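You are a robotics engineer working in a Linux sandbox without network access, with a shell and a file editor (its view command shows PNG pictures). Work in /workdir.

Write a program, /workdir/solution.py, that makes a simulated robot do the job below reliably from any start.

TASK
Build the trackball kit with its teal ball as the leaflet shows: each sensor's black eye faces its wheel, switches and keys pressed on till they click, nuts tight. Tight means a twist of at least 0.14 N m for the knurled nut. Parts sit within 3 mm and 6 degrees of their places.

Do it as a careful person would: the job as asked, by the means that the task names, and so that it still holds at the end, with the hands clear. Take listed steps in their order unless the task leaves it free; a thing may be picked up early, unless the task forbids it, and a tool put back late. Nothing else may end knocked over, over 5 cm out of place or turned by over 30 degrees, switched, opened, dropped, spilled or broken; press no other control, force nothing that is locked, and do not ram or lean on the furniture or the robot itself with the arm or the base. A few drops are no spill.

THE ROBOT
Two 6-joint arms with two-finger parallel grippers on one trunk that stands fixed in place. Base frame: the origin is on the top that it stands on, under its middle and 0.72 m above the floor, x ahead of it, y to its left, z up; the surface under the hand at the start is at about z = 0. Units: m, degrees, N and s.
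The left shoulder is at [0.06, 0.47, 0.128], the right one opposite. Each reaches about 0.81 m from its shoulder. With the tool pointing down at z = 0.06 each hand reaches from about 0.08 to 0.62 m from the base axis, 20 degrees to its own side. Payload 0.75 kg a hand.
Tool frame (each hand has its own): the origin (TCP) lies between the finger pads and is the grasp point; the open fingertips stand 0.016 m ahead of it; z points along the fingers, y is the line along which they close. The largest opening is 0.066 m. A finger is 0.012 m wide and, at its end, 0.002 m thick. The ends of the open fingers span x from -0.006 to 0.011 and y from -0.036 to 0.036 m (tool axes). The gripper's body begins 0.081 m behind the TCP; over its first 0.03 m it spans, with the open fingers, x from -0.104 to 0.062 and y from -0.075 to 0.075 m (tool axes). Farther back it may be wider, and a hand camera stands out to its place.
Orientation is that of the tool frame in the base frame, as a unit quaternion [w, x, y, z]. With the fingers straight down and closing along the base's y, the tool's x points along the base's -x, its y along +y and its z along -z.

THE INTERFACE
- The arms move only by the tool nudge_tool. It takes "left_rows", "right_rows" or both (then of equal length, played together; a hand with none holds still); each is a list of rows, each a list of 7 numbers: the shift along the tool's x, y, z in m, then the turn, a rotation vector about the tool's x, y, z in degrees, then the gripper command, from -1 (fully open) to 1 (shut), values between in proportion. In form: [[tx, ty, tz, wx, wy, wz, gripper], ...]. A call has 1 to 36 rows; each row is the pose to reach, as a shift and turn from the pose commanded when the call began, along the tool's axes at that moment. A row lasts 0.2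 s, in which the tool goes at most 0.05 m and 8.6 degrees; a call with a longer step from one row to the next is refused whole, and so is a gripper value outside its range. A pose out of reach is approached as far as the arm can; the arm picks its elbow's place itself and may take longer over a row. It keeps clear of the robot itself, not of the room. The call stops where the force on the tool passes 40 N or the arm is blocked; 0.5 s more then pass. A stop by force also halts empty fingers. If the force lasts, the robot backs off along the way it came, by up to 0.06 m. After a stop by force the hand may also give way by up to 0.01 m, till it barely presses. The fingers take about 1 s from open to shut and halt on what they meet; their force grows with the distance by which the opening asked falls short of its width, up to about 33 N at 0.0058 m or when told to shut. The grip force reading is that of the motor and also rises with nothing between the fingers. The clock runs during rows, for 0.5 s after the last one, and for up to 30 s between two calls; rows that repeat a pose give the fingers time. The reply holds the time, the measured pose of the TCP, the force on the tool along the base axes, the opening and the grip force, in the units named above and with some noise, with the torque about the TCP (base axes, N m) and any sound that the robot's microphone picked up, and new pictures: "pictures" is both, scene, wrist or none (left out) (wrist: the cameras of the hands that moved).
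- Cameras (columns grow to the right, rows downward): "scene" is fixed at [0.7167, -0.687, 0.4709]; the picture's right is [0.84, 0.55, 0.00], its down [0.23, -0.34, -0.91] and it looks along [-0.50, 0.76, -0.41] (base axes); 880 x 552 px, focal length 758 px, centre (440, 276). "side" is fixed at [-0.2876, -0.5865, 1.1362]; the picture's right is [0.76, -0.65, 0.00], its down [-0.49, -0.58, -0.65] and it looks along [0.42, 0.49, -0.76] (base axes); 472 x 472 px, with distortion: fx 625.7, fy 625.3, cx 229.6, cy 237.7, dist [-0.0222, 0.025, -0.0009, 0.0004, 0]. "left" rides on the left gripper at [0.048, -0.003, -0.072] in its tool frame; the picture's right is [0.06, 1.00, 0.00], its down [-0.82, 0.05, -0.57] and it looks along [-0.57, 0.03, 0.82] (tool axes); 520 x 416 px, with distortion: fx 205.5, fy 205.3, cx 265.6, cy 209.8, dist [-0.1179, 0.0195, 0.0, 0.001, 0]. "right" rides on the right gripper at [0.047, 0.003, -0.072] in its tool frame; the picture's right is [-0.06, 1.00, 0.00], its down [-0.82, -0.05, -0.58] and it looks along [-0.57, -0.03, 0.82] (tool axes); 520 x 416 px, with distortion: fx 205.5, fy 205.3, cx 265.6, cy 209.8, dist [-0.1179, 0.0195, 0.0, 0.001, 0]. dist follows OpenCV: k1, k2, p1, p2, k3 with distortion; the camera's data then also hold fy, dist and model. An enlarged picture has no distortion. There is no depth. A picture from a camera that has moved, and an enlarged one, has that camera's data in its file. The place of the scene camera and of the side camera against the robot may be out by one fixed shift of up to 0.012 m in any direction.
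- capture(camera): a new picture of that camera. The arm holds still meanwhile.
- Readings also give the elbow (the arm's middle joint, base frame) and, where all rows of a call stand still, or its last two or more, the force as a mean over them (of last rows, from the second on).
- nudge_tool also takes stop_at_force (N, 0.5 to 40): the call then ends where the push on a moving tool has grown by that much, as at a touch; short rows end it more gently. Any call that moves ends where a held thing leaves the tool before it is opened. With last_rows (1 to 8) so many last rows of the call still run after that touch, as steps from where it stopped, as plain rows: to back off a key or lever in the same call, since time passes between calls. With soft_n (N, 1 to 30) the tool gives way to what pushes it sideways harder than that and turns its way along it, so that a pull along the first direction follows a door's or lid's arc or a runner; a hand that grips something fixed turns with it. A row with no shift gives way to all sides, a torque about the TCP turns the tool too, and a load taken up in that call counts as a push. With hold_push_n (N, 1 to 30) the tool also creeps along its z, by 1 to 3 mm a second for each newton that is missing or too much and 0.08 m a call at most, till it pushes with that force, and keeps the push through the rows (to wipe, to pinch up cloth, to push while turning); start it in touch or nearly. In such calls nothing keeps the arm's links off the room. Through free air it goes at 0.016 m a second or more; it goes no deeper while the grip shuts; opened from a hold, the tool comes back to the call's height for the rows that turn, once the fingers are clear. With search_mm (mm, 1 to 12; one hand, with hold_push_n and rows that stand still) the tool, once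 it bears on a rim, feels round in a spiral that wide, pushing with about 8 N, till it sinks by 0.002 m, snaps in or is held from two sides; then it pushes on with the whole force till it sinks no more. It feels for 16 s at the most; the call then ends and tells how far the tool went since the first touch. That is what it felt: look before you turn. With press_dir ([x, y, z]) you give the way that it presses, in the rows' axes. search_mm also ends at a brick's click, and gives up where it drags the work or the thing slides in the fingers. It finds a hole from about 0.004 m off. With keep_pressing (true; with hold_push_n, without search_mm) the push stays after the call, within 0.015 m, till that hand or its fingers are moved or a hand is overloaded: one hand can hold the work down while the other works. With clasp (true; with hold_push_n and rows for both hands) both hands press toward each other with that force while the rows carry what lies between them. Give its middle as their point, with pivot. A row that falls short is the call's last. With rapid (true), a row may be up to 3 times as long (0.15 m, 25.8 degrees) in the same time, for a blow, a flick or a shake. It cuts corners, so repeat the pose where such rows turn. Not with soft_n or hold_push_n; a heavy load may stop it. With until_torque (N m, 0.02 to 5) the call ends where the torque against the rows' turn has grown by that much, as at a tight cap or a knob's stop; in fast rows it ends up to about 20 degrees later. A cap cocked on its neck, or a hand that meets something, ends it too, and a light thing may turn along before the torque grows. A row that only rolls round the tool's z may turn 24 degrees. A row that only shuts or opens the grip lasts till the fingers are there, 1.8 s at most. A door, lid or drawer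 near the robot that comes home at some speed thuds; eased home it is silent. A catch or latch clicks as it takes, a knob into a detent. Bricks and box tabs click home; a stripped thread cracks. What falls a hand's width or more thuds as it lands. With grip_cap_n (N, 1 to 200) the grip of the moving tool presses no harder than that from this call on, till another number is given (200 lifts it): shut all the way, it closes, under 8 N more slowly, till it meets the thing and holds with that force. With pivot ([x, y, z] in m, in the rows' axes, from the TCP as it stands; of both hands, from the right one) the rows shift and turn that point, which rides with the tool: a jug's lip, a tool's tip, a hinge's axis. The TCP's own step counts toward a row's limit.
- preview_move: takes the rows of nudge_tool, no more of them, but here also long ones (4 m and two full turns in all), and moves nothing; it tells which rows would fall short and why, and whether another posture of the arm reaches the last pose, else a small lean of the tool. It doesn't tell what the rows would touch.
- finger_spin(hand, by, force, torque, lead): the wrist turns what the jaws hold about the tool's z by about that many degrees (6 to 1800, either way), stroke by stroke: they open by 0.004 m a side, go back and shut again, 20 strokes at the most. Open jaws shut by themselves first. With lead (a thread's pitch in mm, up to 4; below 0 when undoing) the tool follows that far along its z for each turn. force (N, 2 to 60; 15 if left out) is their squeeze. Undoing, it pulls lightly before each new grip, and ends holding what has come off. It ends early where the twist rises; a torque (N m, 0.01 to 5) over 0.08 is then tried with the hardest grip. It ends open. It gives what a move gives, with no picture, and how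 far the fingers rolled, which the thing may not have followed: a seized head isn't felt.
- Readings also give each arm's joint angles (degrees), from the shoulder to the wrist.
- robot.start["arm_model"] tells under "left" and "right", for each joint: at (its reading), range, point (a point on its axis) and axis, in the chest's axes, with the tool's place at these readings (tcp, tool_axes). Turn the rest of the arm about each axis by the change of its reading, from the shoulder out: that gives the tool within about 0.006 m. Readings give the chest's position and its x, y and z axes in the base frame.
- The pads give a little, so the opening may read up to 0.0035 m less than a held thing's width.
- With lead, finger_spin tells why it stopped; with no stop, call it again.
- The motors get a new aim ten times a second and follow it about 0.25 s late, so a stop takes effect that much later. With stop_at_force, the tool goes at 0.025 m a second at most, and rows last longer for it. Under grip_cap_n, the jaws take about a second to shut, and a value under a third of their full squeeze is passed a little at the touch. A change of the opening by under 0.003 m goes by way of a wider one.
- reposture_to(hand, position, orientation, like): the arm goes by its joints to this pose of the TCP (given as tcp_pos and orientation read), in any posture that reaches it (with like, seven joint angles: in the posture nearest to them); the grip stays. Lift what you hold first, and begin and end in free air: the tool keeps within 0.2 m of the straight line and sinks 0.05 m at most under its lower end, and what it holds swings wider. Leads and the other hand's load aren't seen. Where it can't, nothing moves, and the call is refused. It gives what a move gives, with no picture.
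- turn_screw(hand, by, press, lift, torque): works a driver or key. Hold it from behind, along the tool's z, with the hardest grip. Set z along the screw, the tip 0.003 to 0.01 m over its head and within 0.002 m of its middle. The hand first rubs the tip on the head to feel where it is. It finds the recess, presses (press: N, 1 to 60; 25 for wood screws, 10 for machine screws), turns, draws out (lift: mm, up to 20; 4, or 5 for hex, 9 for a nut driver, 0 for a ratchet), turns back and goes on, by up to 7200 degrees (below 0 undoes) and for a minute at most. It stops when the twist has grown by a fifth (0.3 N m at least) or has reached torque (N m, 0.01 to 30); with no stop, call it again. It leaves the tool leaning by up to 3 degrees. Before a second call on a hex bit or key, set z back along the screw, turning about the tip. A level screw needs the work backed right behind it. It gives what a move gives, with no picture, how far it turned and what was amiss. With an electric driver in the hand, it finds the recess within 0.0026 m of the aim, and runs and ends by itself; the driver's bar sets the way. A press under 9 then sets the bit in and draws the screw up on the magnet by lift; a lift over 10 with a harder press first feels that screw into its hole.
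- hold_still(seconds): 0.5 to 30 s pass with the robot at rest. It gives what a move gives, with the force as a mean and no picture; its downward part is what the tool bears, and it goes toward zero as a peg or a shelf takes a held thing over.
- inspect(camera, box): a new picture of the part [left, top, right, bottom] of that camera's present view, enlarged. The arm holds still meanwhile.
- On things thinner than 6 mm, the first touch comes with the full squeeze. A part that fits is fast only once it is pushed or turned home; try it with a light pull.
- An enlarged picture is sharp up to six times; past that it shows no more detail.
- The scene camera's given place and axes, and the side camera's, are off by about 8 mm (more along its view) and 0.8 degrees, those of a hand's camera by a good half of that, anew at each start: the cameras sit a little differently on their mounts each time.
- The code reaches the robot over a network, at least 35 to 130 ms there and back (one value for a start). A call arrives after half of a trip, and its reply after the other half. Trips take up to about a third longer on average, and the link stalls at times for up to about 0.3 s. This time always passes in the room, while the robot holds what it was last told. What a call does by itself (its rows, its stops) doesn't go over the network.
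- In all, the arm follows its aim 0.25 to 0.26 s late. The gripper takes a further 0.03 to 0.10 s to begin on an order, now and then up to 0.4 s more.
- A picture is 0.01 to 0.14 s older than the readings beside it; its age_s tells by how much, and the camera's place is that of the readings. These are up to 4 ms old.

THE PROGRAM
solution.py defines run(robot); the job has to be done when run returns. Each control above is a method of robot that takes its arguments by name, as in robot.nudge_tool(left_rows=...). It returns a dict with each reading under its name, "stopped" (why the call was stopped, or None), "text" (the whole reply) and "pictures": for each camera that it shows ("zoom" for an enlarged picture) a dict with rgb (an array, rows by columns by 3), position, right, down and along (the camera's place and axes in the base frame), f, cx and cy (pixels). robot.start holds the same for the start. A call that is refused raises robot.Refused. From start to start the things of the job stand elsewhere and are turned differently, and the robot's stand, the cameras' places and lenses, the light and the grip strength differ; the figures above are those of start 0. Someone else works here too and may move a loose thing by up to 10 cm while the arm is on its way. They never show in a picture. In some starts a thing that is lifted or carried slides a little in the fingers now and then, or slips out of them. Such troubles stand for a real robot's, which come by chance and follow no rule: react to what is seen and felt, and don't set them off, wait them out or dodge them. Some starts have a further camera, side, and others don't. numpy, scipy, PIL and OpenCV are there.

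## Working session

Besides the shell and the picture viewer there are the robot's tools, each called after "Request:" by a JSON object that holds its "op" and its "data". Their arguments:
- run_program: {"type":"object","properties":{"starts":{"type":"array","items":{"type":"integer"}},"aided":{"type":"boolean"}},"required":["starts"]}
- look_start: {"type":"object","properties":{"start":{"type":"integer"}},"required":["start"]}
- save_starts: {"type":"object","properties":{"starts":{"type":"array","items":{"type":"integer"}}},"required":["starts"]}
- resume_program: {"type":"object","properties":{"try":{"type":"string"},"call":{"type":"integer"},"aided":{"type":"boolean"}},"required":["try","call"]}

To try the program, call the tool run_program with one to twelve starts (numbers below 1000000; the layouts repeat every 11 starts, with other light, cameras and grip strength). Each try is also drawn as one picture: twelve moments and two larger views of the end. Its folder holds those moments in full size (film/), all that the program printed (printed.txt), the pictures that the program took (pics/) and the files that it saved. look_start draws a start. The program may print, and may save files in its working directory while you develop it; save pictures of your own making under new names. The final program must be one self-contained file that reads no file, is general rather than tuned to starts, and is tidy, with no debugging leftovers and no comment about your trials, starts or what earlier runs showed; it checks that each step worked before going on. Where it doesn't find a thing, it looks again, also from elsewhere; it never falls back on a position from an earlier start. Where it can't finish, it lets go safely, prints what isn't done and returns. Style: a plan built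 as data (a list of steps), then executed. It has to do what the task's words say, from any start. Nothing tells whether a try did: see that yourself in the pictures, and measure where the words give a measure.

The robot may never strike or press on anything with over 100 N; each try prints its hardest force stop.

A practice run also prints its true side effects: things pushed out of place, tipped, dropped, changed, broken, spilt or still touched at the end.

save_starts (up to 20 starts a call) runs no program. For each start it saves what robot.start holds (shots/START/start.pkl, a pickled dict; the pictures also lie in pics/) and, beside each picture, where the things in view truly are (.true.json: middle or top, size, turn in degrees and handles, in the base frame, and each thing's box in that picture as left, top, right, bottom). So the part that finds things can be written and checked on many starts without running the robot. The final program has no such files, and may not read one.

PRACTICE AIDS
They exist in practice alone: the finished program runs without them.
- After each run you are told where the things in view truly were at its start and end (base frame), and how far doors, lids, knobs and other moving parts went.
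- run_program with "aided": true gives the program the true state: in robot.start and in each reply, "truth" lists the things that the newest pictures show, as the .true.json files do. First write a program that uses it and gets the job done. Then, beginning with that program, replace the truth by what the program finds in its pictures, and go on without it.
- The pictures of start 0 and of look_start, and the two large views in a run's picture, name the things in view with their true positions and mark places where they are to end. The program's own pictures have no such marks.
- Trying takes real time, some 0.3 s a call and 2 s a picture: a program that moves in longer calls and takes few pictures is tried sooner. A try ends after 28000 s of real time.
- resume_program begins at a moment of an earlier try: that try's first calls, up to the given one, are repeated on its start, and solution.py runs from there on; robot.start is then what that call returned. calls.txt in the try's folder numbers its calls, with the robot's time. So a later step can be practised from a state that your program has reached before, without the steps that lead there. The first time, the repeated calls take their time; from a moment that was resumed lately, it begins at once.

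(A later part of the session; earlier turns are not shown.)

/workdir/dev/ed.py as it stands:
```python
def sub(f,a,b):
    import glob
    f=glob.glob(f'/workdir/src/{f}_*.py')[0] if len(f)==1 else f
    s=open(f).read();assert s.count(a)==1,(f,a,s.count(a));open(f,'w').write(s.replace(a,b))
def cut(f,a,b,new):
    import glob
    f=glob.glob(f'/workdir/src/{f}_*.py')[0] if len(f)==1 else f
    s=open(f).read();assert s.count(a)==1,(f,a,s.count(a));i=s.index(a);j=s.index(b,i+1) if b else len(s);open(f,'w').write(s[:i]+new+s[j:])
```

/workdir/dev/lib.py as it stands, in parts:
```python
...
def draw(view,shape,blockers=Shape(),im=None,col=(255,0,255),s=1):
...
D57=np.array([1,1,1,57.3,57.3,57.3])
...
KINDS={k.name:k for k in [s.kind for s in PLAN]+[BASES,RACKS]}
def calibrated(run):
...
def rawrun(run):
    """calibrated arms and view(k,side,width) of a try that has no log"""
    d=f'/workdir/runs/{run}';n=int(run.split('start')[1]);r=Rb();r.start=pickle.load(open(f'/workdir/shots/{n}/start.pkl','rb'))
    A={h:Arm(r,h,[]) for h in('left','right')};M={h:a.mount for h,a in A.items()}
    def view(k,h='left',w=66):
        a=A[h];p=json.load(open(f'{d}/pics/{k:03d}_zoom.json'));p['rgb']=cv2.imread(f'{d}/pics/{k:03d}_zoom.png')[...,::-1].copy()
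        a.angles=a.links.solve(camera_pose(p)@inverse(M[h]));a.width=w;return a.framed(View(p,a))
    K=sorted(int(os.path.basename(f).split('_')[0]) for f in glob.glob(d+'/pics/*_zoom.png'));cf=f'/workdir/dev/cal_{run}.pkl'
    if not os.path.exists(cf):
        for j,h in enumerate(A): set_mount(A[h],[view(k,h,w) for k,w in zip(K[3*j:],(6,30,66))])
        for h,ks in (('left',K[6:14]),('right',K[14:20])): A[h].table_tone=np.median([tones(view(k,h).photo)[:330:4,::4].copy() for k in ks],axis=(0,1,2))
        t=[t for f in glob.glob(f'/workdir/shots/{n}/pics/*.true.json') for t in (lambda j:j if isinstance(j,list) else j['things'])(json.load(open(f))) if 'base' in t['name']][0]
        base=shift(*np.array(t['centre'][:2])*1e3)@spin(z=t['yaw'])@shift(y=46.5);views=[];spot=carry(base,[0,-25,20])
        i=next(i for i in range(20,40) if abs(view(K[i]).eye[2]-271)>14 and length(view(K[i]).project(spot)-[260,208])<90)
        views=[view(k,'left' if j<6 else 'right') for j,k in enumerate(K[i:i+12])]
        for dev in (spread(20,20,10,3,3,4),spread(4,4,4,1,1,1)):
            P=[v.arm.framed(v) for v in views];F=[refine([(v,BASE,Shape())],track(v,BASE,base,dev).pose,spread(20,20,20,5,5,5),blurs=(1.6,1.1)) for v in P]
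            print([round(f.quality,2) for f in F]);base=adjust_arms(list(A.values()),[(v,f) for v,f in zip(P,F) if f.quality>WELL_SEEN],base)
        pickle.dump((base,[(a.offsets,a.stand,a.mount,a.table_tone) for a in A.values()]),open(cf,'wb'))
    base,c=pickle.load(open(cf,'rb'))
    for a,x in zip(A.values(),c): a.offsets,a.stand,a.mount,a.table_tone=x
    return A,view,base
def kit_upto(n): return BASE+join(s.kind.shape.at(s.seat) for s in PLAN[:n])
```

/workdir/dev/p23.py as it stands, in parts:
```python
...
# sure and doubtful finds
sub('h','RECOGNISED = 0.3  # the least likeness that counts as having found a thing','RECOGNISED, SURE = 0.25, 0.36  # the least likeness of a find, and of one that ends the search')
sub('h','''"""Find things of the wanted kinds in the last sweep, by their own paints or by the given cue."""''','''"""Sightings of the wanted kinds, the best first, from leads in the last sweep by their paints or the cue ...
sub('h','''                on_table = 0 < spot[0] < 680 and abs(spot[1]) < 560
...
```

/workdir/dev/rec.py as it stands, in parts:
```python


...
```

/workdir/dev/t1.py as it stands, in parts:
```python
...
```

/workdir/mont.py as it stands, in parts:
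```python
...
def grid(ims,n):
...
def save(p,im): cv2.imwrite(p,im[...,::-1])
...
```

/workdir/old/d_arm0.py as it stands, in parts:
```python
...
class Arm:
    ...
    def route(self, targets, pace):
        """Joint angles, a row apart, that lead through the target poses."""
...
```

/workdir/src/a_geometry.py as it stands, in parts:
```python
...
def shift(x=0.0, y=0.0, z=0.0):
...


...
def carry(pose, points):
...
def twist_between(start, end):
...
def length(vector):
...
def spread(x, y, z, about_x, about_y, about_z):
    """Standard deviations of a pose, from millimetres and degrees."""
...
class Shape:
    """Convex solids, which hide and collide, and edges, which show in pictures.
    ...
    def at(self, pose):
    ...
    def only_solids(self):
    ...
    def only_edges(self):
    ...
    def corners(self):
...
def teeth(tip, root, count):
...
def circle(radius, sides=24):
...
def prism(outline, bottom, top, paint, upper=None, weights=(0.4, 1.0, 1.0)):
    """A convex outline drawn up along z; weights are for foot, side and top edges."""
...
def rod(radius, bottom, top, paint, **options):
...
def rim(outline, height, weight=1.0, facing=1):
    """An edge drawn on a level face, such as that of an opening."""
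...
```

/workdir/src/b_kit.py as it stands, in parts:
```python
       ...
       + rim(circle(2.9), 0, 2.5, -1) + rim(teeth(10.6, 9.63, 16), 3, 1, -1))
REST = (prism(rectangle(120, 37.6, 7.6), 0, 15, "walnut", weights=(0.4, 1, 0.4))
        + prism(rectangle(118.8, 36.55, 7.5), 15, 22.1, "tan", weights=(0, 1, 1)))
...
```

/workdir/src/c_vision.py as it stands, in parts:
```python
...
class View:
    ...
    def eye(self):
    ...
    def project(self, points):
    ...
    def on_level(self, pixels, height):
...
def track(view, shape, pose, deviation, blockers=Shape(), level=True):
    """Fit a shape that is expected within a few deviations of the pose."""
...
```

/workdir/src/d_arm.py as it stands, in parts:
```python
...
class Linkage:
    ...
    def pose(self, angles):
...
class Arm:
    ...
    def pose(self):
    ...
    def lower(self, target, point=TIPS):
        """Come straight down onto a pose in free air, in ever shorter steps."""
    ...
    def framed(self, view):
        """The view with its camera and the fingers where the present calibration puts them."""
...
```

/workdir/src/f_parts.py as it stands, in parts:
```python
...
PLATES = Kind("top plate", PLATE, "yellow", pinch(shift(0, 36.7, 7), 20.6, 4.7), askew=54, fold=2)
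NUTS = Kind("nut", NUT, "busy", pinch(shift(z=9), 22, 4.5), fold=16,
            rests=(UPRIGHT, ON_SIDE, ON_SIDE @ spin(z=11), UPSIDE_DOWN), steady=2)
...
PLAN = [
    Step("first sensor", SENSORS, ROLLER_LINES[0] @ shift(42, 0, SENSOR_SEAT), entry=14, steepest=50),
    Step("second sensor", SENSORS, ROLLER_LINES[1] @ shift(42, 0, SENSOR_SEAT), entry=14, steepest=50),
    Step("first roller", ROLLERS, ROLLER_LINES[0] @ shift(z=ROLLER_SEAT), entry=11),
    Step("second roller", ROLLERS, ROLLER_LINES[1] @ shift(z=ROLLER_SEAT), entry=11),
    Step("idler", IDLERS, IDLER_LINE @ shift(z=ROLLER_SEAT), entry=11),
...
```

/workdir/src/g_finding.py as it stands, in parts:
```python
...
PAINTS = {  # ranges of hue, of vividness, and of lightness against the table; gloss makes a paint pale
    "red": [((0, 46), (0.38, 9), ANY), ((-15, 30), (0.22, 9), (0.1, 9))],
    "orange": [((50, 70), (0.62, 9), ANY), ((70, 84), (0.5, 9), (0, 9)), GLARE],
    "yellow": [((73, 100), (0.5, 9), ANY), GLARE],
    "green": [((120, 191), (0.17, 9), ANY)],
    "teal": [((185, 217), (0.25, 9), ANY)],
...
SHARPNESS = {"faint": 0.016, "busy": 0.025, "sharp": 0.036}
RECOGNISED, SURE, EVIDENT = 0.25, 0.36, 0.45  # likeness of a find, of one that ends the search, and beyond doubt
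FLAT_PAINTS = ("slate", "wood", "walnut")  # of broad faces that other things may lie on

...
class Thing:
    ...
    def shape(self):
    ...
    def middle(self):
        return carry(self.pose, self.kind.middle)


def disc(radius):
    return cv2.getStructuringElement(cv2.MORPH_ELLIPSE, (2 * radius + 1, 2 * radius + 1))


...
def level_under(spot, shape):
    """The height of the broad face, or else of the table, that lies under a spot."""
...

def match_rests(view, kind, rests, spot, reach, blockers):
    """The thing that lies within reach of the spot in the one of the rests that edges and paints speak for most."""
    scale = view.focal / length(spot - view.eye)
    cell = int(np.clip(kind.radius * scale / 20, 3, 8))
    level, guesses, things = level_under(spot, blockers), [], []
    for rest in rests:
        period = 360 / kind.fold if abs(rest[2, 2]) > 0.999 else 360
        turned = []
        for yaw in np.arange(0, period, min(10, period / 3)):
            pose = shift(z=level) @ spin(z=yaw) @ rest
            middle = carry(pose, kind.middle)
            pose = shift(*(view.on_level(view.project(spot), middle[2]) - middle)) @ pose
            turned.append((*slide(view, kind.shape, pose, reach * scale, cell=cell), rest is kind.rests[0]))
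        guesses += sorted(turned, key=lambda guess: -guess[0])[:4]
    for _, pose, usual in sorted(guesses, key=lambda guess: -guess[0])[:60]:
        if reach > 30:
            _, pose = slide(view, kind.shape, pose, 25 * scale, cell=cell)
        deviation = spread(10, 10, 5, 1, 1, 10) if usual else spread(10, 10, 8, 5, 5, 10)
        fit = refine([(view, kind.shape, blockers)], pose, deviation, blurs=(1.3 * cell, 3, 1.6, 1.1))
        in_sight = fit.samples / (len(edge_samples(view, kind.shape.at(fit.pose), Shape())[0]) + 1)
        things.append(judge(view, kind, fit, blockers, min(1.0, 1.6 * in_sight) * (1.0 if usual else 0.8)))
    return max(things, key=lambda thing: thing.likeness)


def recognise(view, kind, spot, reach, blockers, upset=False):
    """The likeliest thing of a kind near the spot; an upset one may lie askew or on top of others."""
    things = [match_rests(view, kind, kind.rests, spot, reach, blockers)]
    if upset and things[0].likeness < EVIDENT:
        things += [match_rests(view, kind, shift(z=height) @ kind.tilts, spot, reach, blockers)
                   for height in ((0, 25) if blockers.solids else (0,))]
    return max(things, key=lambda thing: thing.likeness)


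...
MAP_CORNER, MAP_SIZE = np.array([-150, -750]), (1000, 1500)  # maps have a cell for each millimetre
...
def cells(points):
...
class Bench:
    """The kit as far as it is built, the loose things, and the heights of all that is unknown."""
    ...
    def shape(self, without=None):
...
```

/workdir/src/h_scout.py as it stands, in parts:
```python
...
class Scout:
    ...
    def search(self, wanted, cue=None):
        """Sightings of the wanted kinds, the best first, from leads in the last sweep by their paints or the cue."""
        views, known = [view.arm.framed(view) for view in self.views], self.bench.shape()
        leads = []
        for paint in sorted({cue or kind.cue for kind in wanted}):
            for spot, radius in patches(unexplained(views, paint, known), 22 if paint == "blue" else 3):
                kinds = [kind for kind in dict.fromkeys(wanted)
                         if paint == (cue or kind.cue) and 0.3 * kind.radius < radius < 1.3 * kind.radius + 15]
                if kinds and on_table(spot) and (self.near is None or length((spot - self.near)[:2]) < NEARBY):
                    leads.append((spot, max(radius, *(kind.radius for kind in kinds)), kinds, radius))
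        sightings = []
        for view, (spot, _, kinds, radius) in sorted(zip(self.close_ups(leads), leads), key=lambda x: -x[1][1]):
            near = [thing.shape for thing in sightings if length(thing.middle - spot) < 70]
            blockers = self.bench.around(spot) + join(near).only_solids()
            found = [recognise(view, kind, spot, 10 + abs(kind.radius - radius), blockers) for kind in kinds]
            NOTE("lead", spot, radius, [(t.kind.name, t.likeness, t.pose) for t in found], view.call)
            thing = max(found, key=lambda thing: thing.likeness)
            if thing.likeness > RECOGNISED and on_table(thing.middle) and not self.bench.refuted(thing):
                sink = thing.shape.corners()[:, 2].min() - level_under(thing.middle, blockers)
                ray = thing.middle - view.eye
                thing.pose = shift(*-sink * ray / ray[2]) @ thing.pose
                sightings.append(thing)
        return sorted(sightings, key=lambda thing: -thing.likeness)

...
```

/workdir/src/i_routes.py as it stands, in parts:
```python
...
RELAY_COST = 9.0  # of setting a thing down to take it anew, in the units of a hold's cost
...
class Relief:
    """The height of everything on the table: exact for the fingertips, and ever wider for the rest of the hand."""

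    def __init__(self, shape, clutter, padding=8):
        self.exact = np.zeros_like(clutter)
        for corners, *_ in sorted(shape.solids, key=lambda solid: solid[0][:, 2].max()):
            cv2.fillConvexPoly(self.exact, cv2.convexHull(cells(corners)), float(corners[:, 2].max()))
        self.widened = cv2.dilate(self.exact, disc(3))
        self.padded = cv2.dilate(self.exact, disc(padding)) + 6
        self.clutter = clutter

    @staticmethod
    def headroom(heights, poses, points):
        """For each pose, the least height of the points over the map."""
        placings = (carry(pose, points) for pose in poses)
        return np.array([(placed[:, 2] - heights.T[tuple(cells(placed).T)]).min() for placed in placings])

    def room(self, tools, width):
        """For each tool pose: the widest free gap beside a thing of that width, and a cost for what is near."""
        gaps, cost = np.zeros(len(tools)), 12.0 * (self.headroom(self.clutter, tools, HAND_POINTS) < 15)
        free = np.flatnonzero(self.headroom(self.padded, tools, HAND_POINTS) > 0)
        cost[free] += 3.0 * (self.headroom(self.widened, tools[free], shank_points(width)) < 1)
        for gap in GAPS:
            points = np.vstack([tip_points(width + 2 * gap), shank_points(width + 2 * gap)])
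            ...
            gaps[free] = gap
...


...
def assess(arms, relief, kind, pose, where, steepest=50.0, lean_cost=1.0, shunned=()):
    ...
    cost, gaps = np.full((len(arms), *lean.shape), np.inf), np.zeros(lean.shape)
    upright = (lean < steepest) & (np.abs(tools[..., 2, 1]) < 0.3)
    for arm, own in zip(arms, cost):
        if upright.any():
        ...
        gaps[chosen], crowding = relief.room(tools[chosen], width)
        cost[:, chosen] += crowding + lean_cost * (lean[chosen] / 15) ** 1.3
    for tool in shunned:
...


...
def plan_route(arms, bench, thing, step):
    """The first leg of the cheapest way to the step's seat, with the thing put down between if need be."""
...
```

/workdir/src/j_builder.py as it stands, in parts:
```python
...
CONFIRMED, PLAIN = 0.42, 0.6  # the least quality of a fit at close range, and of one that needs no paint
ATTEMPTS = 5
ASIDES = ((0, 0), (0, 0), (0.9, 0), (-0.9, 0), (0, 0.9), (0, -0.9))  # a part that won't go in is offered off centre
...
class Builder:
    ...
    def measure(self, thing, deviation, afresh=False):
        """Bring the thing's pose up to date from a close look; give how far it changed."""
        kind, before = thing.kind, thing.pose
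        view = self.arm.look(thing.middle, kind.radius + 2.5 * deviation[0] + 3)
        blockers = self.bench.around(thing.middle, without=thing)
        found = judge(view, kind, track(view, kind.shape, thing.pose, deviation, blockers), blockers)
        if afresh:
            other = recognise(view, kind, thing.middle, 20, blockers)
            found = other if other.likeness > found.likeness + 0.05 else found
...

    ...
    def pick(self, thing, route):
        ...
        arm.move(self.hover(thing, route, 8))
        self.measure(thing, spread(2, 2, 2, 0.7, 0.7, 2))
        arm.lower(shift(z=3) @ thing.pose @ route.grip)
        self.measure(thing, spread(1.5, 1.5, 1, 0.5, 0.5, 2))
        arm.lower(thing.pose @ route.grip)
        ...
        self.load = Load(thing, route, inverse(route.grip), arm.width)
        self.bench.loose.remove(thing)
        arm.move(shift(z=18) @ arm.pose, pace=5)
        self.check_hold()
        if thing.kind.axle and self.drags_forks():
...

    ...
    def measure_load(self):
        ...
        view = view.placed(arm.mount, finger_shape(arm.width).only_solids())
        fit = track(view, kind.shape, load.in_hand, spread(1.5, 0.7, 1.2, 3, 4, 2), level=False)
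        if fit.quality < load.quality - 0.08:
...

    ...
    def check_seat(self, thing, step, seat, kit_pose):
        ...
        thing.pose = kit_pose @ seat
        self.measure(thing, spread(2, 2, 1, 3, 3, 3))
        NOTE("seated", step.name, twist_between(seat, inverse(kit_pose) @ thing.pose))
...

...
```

View /workdir/dev/v/a.png

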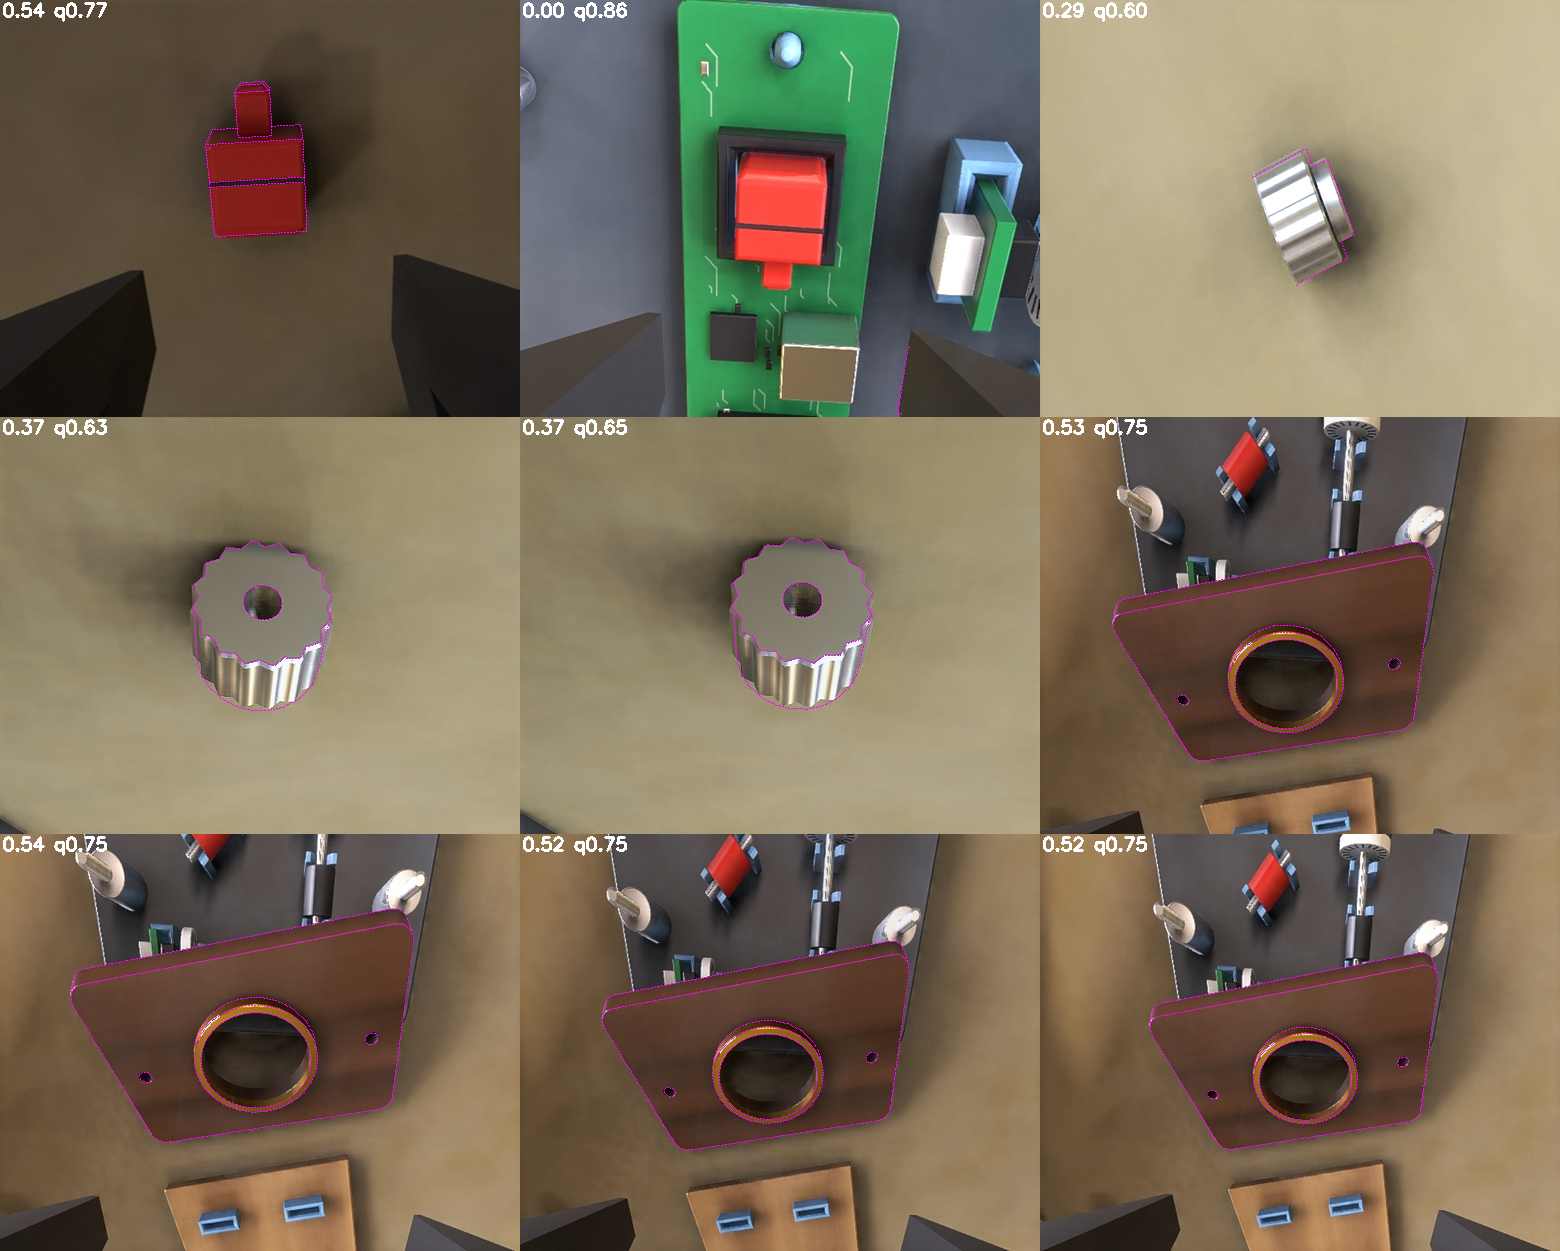

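```bash
cd /workdir/dev; python3 - <<'E'
from ed import *
cut('b','NUT = (','REST = (','''NUT = (rod(10.1, 3, 15, "steel", weights=(0, 0.3, 0)) + rod(7, 0, 3, "steel", weights=(0.5, 0.5, 0))
       + prism(teeth(10.6, 9.63, 16), 3, 15, "steel", weights=(0.5, 0, 1)).only_edges()
       + rim(circle(2.9), 15, 2.5) + rim(circle(2.9), 0, 1.5, -1))
''')
sub('/workdir/dev/lib.py',"i=next(i for i in range(20,40) if abs(view(K[i]).eye[2]-271)>14 and length(view(K[i]).project(spot)-[260,208])<90)","i=next(i for i in range(20,40) if all(length(view(k).project(spot)-[260,208])<120 for k in K[i:i+12]) and length(view(K[i+12]).project(spot)-[260,208])>120)")
sub('h','''        views, known = [view.arm.framed(view) for view in self.views], self.bench.shape()
        leads = []
        for paint in sorted({cue or kind.cue for kind in wanted}):
''','''        views, leads = [view.arm.framed(view) for view in self.views], []
        upset = [kind for kind in wanted if kind in self.bench.upset]
        for paint in sorted({cue or kind.cue for kind in wanted}):
            known = self.bench.shape()
            if paint in PAINTS and any(kind.cue == paint for kind in upset):
                known = Shape((), [solid for solid in known.solids if solid[3] in (paint, "fixed")])
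''')
sub('h','''leads.append((spot, max(radius, *(kind.radius for kind in kinds)), kinds, radius))''','''leads.append((spot, max(radius, *(kind.radius for kind in kinds)) + margin, kinds, radius))''')
sub('h','''        for paint in sorted({cue or''','''        margin = 12 if upset else 0
        for paint in sorted({cue or''')
sub('h','''            found = [recognise(view, kind, spot, 10 + abs(kind.radius - radius), blockers) for kind in kinds]
''','''            found = [recognise(view, kind, spot, 10 + margin + abs(kind.radius - radius), blockers, kind in upset)
                     for kind in kinds]
''')
sub('h','''                sink = thing.shape.corners()[:, 2].min() - level_under(thing.middle, blockers)
                ray = thing.middle - view.eye
                thing.pose = shift(*-sink * ray / ray[2]) @ thing.pose
''','''                clearance = min(corner[2] - level_under(corner, blockers) for corner in carry(thing.pose, thing.kind.hull))
                if clearance < 12 or not blockers.solids:
                    ray = thing.middle - view.eye
                    thing.pose = shift(*-clearance * ray / ray[2]) @ thing.pose
''')
cut('i','''        for corners, *_ in sorted(shape.solids''','''        self.widened''','''        for solid in shape.solids:
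            self.add(*solid[:3])
''')
sub('i','''    @staticmethod
    def headroom''','''    def add(self, corners, normals, limits):
        left, near, width, depth = cv2.boundingRect(cells(corners))
        rows, columns = np.nonzero(cv2.fillConvexPoly(np.zeros((depth, width), np.uint8),
                                                      cv2.convexHull(cells(corners) - np.int32([left, near])), 1))
        rows, columns, roofs = rows + near, columns + left, normals[:, 2] > 0.5
        tops = (limits[roofs] - (np.c_[columns, rows] + MAP_CORNER) @ normals[roofs, :2].T) / normals[roofs, 2]
        self.exact[rows, columns] = np.maximum(self.exact[rows, columns], tops.min(1, initial=corners[:, 2].max()))

    @staticmethod
    def headroom''')
sub('i','''    upright = (lean < steepest) & (np.abs(tools[..., 2, 1]) < 0.3)
''','''    cant = np.abs(tools[..., 2, 1])
    upright = (lean < steepest) & (cant < (0.7 if where == "start" else 0.3))
''')
sub('i','''crowding + lean_cost * (lean[chosen] / 15) ** 1.3''','''crowding + lean_cost * (lean[chosen] / 15) ** 1.3 + 2 * RELAY_COST * (cant[chosen] > 0.3)''')
sub('j','''        kind, before = thing.kind, thing.pose
''','''        kind, before = thing.kind, thing.pose
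        if before[2, 2] < 0.99 and not kind.axle:
            deviation = np.maximum(deviation, spread(0, 0, deviation[0], 3, 3, 0))
''')
sub('j','''other = recognise(view, kind, thing.middle, 20, blockers)''','''upset = kind in self.bench.upset and found.likeness < EVIDENT
            other = recognise(view, kind, thing.middle, 20, blockers, upset)''')
sub('j','spread(2, 2, 2, 0.7, 0.7, 2)','spread(2, 2, 2, 0.7, 0.7, 3)')
sub('j','spread(1.5, 0.7, 1.2, 3, 4, 2)','spread(1.5, 0.7, 1.2, 3, 4, 5)')
sub('j','self.measure(thing, spread(2, 2, 1, 3, 3, 3))','self.measure(thing, spread(2, 2, 1, 3, 3, 5))')
sub('j','''        arm.lower(shift(z=3) @ thing.pose @ route.grip)
''','''        self.bench.upset.append(thing.kind)
        arm.lower(shift(z=3) @ thing.pose @ route.grip)
''')
sub('j','''                self.bench.loose.remove(thing)
                return seat''','''                self.bench.loose.remove(thing)
                self.bench.upset.remove(thing.kind)
                return seat''')
sub('j','ATTEMPTS = 5','ATTEMPTS = 7')
E
rm cal_036*; python3 t1.py | head -16 | cut -c1-150
cat > q1.py <<'E'
from lib import *
import collections
Q=collections.defaultdict(list)
for run in sorted(glob.glob('/workdir/runs/034_*')):
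    A,view,st,log,notes,base=calibrated(run);k=0
    for n in notes:
        if n[1] in('measure','load') and (n[2]=='nut' or n[2] in('red switch','yellow switch')):
            k+=1
            if n[2]=='nut' and n[1]=='measure' and k%2: continue
            v=view(n[0]-1);f=track(v,KINDS[n[2]].shape,n[4],spread(1.5,1.5,1,2,2,5));t=twist_between(n[4],f.pose)*D57
            Q[n[2][-6:],n[1]].append([n[6] if n[1]=='measure' else n[3],f.quality,length(t[:2]),t[2],length(t[3:5])])
for k,q in Q.items(): q=np.array(q);print(k,len(q),'mean',q.mean(0),'min',q.min(0),'max',q.max(0))
E
python3 q1.py
```

```text
[np.float64(0.74), np.float64(0.76), np.float64(0.73), np.float64(0.73), np.float64(0.71), np.float64(0.71), np.float64(0.68), np.float64(0.66), np.fl
[np.float64(0.74), np.float64(0.75), np.float64(0.73), np.float64(0.73), np.float64(0.7), np.float64(0.7), np.float64(0.68), np.float64(0.66), np.floa
red switch 37 0.4 0.54 0.77 [427.55 -45.77  -3.86] [-0.02  1.    0.03]
red switch 37 0.5 0.5 0.59 [261.69  13.27  29.29] [-0.    0.02  1.  ]
[np.float64(0.74), np.float64(0.73), np.float64(0.74), np.float64(0.74), np.float64(0.74), np.float64(0.76), np.float64(0.73), np.float64(0.73), np.fl
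[np.float64(0.74), np.float64(0.74), np.float64(0.74), np.float64(0.74), np.float64(0.73), np.float64(0.76), np.float64(0.74), np.float64(0.73), np.fl
nut 16 2.0 0.39 0.59 [286.93 404.99   3.61] [-1.    0.   -0.04]
nut 16 2.5 0.41 0.63 [285.93 404.57   9.86] [ 0.2   0.98 -0.  ]
nut 16 2.5 0.41 0.65 [286.11 404.36   9.91] [-0.98  0.2  -0.  ]
[np.float64(0.72), np.float64(0.72), np.float64(0.69), np.float64(0.73), np.float64(0.72), np.float64(0.76), np.float64(0.74), np.float64(0.75), np.fl
[np.float64(0.72), np.float64(0.72), np.float64(0.69), np.float64(0.72), np.float64(0.72), np.float64(0.76), np.float64(0.74), np.float64(0.75), np.fl
top plate 20 12.5 0.53 0.75 [299.25  65.27  32.18] [-0.    0.54  0.84]
top plate 20 10.5 0.54 0.75 [299.24  65.26  32.26] [-0.    0.54  0.84]
top plate 20 10.1 0.52 0.75 [299.34  65.26  32.12] [-0.    0.54  0.84]
top plate 20 9.1 0.52 0.74 [299.23  65.26  32.09] [-0.    0.54  0.84]
{'sensor': 134, 'slotted roller': 12, 'idler': 6, 'switch board': 57, 'red switch': 37, 'yellow switch': 37, 'red key': 21, 'yellow key': 21, 'top pla
('switch', 'measure') 94 mean [0.81 0.81 0.16 0.16 0.8 ] min [ 0.69  0.73  0.   -0.41  0.04] max [0.91 0.87 1.16 1.29 6.38]
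('switch', 'load') 68 mean [0.77 0.78 0.26 0.23 0.48] min [ 0.69  0.72  0.   -0.1   0.03] max [0.89 0.85 1.1  1.09 2.7 ]
('nut', 'measure') 183 mean [ 0.73  0.75  0.19 -0.09  0.39] min [ 0.57  0.55  0.01 -0.46  0.02] max [0.83 0.86 1.31 3.35 2.7 ]
('nut', 'load') 77 mean [ 0.72  0.73  0.17 -0.14  0.32] min [ 0.57  0.59  0.01 -0.33  0.01] max [0.8  0.82 0.36 0.06 0.62]
```

```bash
cd /workdir/dev; python3 - <<'E'
from ed import *
sub('g','def match_rests(view, kind, rests, spot, reach, blockers):','def match_rests(view, kind, rests, spot, reach, blockers, odds):')
sub('g','''in the one of the rests that edges and paints speak for most."""''','''in the one of the rests that edges and paints speak for most.

    The odds are those of any rest against the usual one.
    """''')
sub('g','(1.0 if usual else 0.8)','(1.0 if usual else odds)')
sub('g','kind.rests, spot, reach, blockers)]','kind.rests, spot, reach, blockers, 0.93 if upset else 0.8)]')
sub('g','kind.tilts, spot, reach, blockers)','kind.tilts, spot, reach, blockers, 0.87)')
sub('g','if upset and things[0].likeness < EVIDENT:','if upset and not things[0].evident:')
sub('g','''RECOGNISED, SURE, EVIDENT = 0.25, 0.36, 0.45  # likeness of a find, of one that ends the search, and beyond doubt
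''','''RECOGNISED, SURE = 0.25, 0.36  # the least likeness of a find, and of one that ends the search
''')
sub('g','''        return carry(self.pose, self.kind.middle)
''','''        return carry(self.pose, self.kind.middle)

    @property
    def evident(self):
        return self.likeness > SURE and self.quality > 0.68
''')
sub('j','''upset = kind in self.bench.upset and found.likeness < EVIDENT
            other = recognise(view, kind, thing.middle, 20, blockers, upset)''','''other = recognise(view, kind, thing.middle, 20, blockers, kind in self.bench.upset and not found.evident)''')
E
cat > t1.py <<'E'
from lib import *
import time
ims=[]
def one(v,kind,spot,reach,b=Shape()):
    t0=time.time();t=recognise(v,kind,np.array(spot,float),reach,b,True);print(kind.name,len(kind.tilts),round(time.time()-t0,1),round(t.likeness,2),round(t.quality,2),t.middle,t.pose[2,:3])
    im=draw(v,t.shape,b);cv2.putText(im,f'{t.likeness:.2f} q{t.quality:.2f}',(2,16),0,.6,(255,255,255),2);ims.append(im);return t
A,view,base=rawrun('036_start302');K=KINDS['red switch']
for k in (577,589,651,711):
    v=view(k,'left',28);t=one(v,K,carry(base,[-28,-76,33]),20,kit_upto(6).at(base).only_solids())
def plan(A,base,n,t):
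    B=Bench(list(A.values()));B.base=base;B.kit=kit_upto(n);B.loose=[t];t0=time.time();r=plan_route(list(A.values()),B,t,PLAN[n]);print(time.time()-t0,r.arm.side,r.cost,r.end,r.gaps,(t.pose@r.grip)[:3])
plan(A,base,6,t)
A,view,base=rawrun('036_start303');b=kit_upto(10).at(base).only_solids()
v=view(770);t=one(v,PLATES,v.on_level(np.array([260,208]),12),70,b);plan(A,base,10,t)
A,view,base=rawrun('036_start307');t=one(view(996),NUTS,[290,401,10],20);plan(A,base,12,t)
save('v/a.png',grid(ims,3))
E
python3 t1.py
```

```text
red switch 37 0.5 0.63 0.8 [267.09  12.73  25.34] [0.03 1.   0.  ]
red switch 37 0.4 0.58 0.78 [262.05  12.34  32.05] [-0.  1.  0.]
red switch 37 0.5 0.53 0.77 [262.45  12.56  33.32] [0.01 1.   0.07]
red switch 37 0.4 0.57 0.79 [262.75  12.15  33.52] [0.01 1.   0.08]
1.541978359222412 left 47.052725066667136 table (np.float64(7.0), np.float64(7.0)) [[  0.     1.     0.01 262.61]
 [  1.    -0.    -0.08   9.96]
 [ -0.08   0.01  -1.    47.25]]
top plate 20 9.1 0.58 0.75 [299.25  65.27  32.18] [-0.    0.54  0.84]
0.611130952835083 left inf seat (np.float64(0.0), np.float64(7.0)) [[  0.97   0.19   0.12 301.97]
 [  0.23  -0.82  -0.52  40.03]
 [  0.     0.54  -0.84  60.96]]
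nut 16 1.7 0.45 0.59 [286.9  404.99   3.49] [-0.    1.   -0.04]
1.4507973194122314 left 37.79350963655501 table (np.float64(7.0), np.float64(7.0)) [[  0.61   0.44  -0.66 294.  ]
 [  0.3   -0.9   -0.33 408.51]
 [ -0.74   0.    -0.68  13.42]]
```

View /workdir/dev/v/a.png

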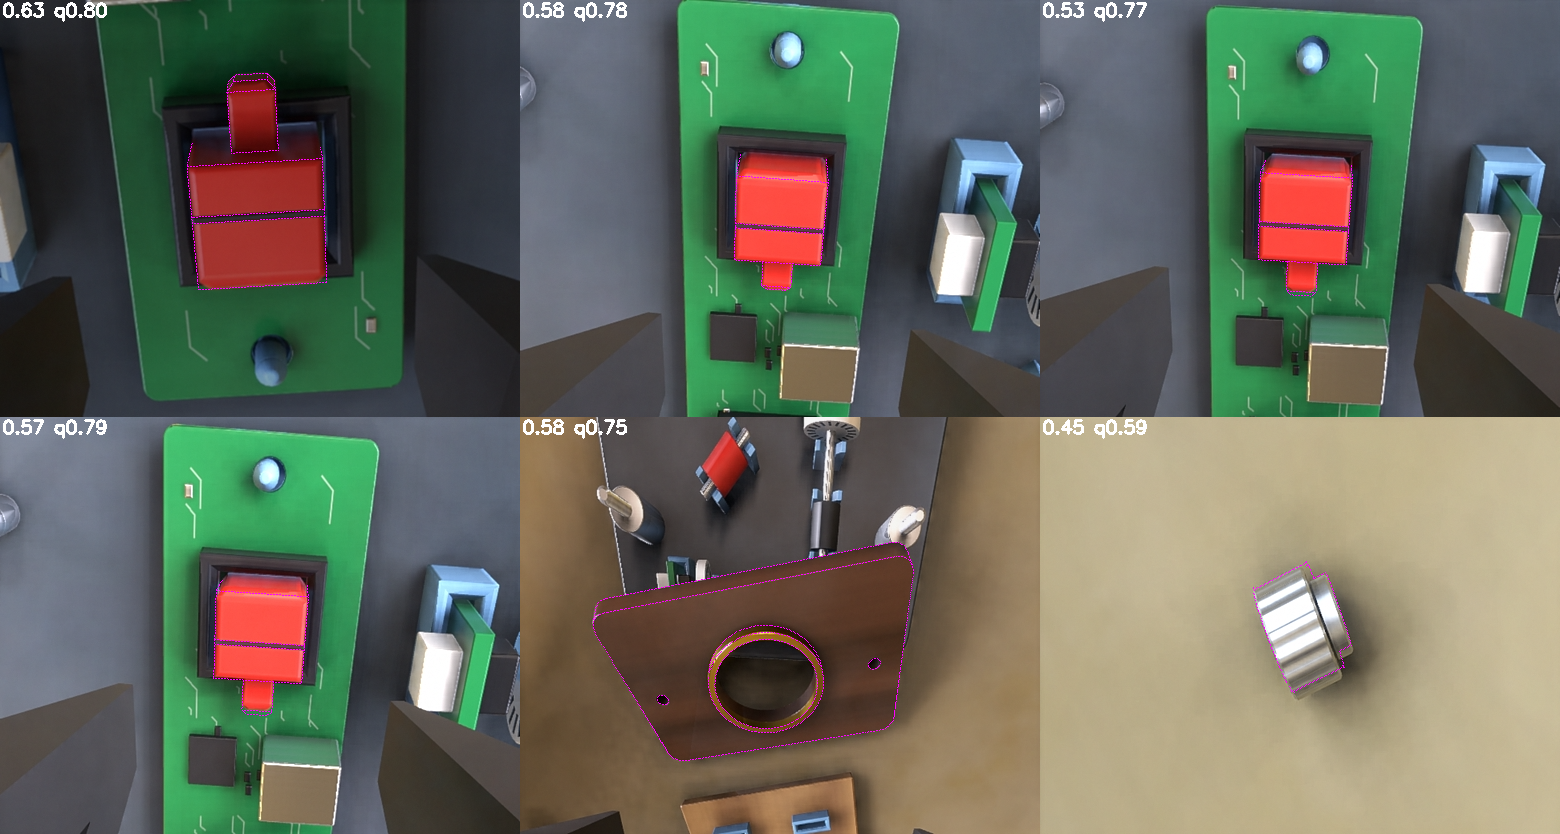

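```bash
cd /workdir; ls; ls src dev; wc -l src/*; cat dev/t1.py; cat dev/mk.sh dev/final.sh
```

```text
dev
mont.py
old
pics
runs
shots
solution.py
src
start0
truths.py
v
dev:
a2.py
a3.py
b1.py
b2.py
ba0.py
base.pkl
bias.py
bias2.py
bias3.py
bias4.py
cal0.py
cal1.pkl
cal1.py
cal2.pkl
cal2.py
cal_036_start302.pkl
cal_036_start303.pkl
cal_036_start307.pkl
cl.py
clutter.png
cm.py
col.py
col2.py
e1.py
e10.py
e11.py
e12.py
e2.py
e3.py
e4.py
e5.py
e6.py
e7.py
e8.py
e9.py
ed.py
exp0.py
eye.py
final.sh
fitbase.py
fitfingers.py
fitparts.py
fk.py
fl.py
fr.py
g1.py
g2.py
g3.py
ins.py
kin.py
ld.py
lens.py
lg.py
lib.py
m5.py
mem.log
mem.sh
mk.sh
nuts.py
nutstat.py
p23.py
pa.pkl
pa.py
pb.py
pk.py
pl.py
pm.py
pv.py
pvw.py
q1.py
r1.py
r2.py
raw.py
rec.py
res.py
rg.py
rk.py
rp.py
sc.pkl
sc.py
sc2.py
sl.py
smoke.py
sp.py
sr.py
ss.py
ss2.py
st.py
sv.py
sv2.py
t1.py
t2.py
t3.py
t4.py
t5.py
t6.py
t7.py
t8.py
tones.pkl
v
why.py
zs.py

src:
a_geometry.py
b_kit.py
c_vision.py
d_arm.py
e_calibration.py
f_parts.py
g_finding.py
h_scout.py
i_routes.py
j_builder.py
  215 src/a_geometry.py
  102 src/b_kit.py
  218 src/c_vision.py
  244 src/d_arm.py
   62 src/e_calibration.py
  111 src/f_parts.py
  219 src/g_finding.py
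  202 src/h_scout.py
  159 src/i_routes.py
  406 src/j_builder.py
 1938 total
from lib import *
import time
ims=[]
def one(v,kind,spot,reach,b=Shape()):
    t0=time.time();t=recognise(v,kind,np.array(spot,float),reach,b,True);print(kind.name,len(kind.tilts),round(time.time()-t0,1),round(t.likeness,2),round(t.quality,2),t.middle,t.pose[2,:3])
    im=draw(v,t.shape,b);cv2.putText(im,f'{t.likeness:.2f} q{t.quality:.2f}',(2,16),0,.6,(255,255,255),2);ims.append(im);return t
A,view,base=rawrun('036_start302');K=KINDS['red switch']
for k in (577,589,651,711):
    v=view(k,'left',28);t=one(v,K,carry(base,[-28,-76,33]),20,kit_upto(6).at(base).only_solids())
def plan(A,base,n,t):
    B=Bench(list(A.values()));B.base=base;B.kit=kit_upto(n);B.loose=[t];t0=time.time();r=plan_route(list(A.values()),B,t,PLAN[n]);print(time.time()-t0,r.arm.side,r.cost,r.end,r.gaps,(t.pose@r.grip)[:3])
plan(A,base,6,t)
A,view,base=rawrun('036_start303');b=kit_upto(10).at(base).only_solids()
v=view(770);t=one(v,PLATES,v.on_level(np.array([260,208]),12),70,b);plan(A,base,10,t)
A,view,base=rawrun('036_start307');t=one(view(996),NUTS,[290,401,10],20);plan(A,base,12,t)
save('v/a.png',grid(ims,3))
cd /workdir; cat src/*.py "$@" dev/rec.py > solution.py; python solution.py; date
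cd /workdir; cat src/*.py | grep -v '^ *NOTE(' > solution.py; python solution.py; wc solution.py; date
```

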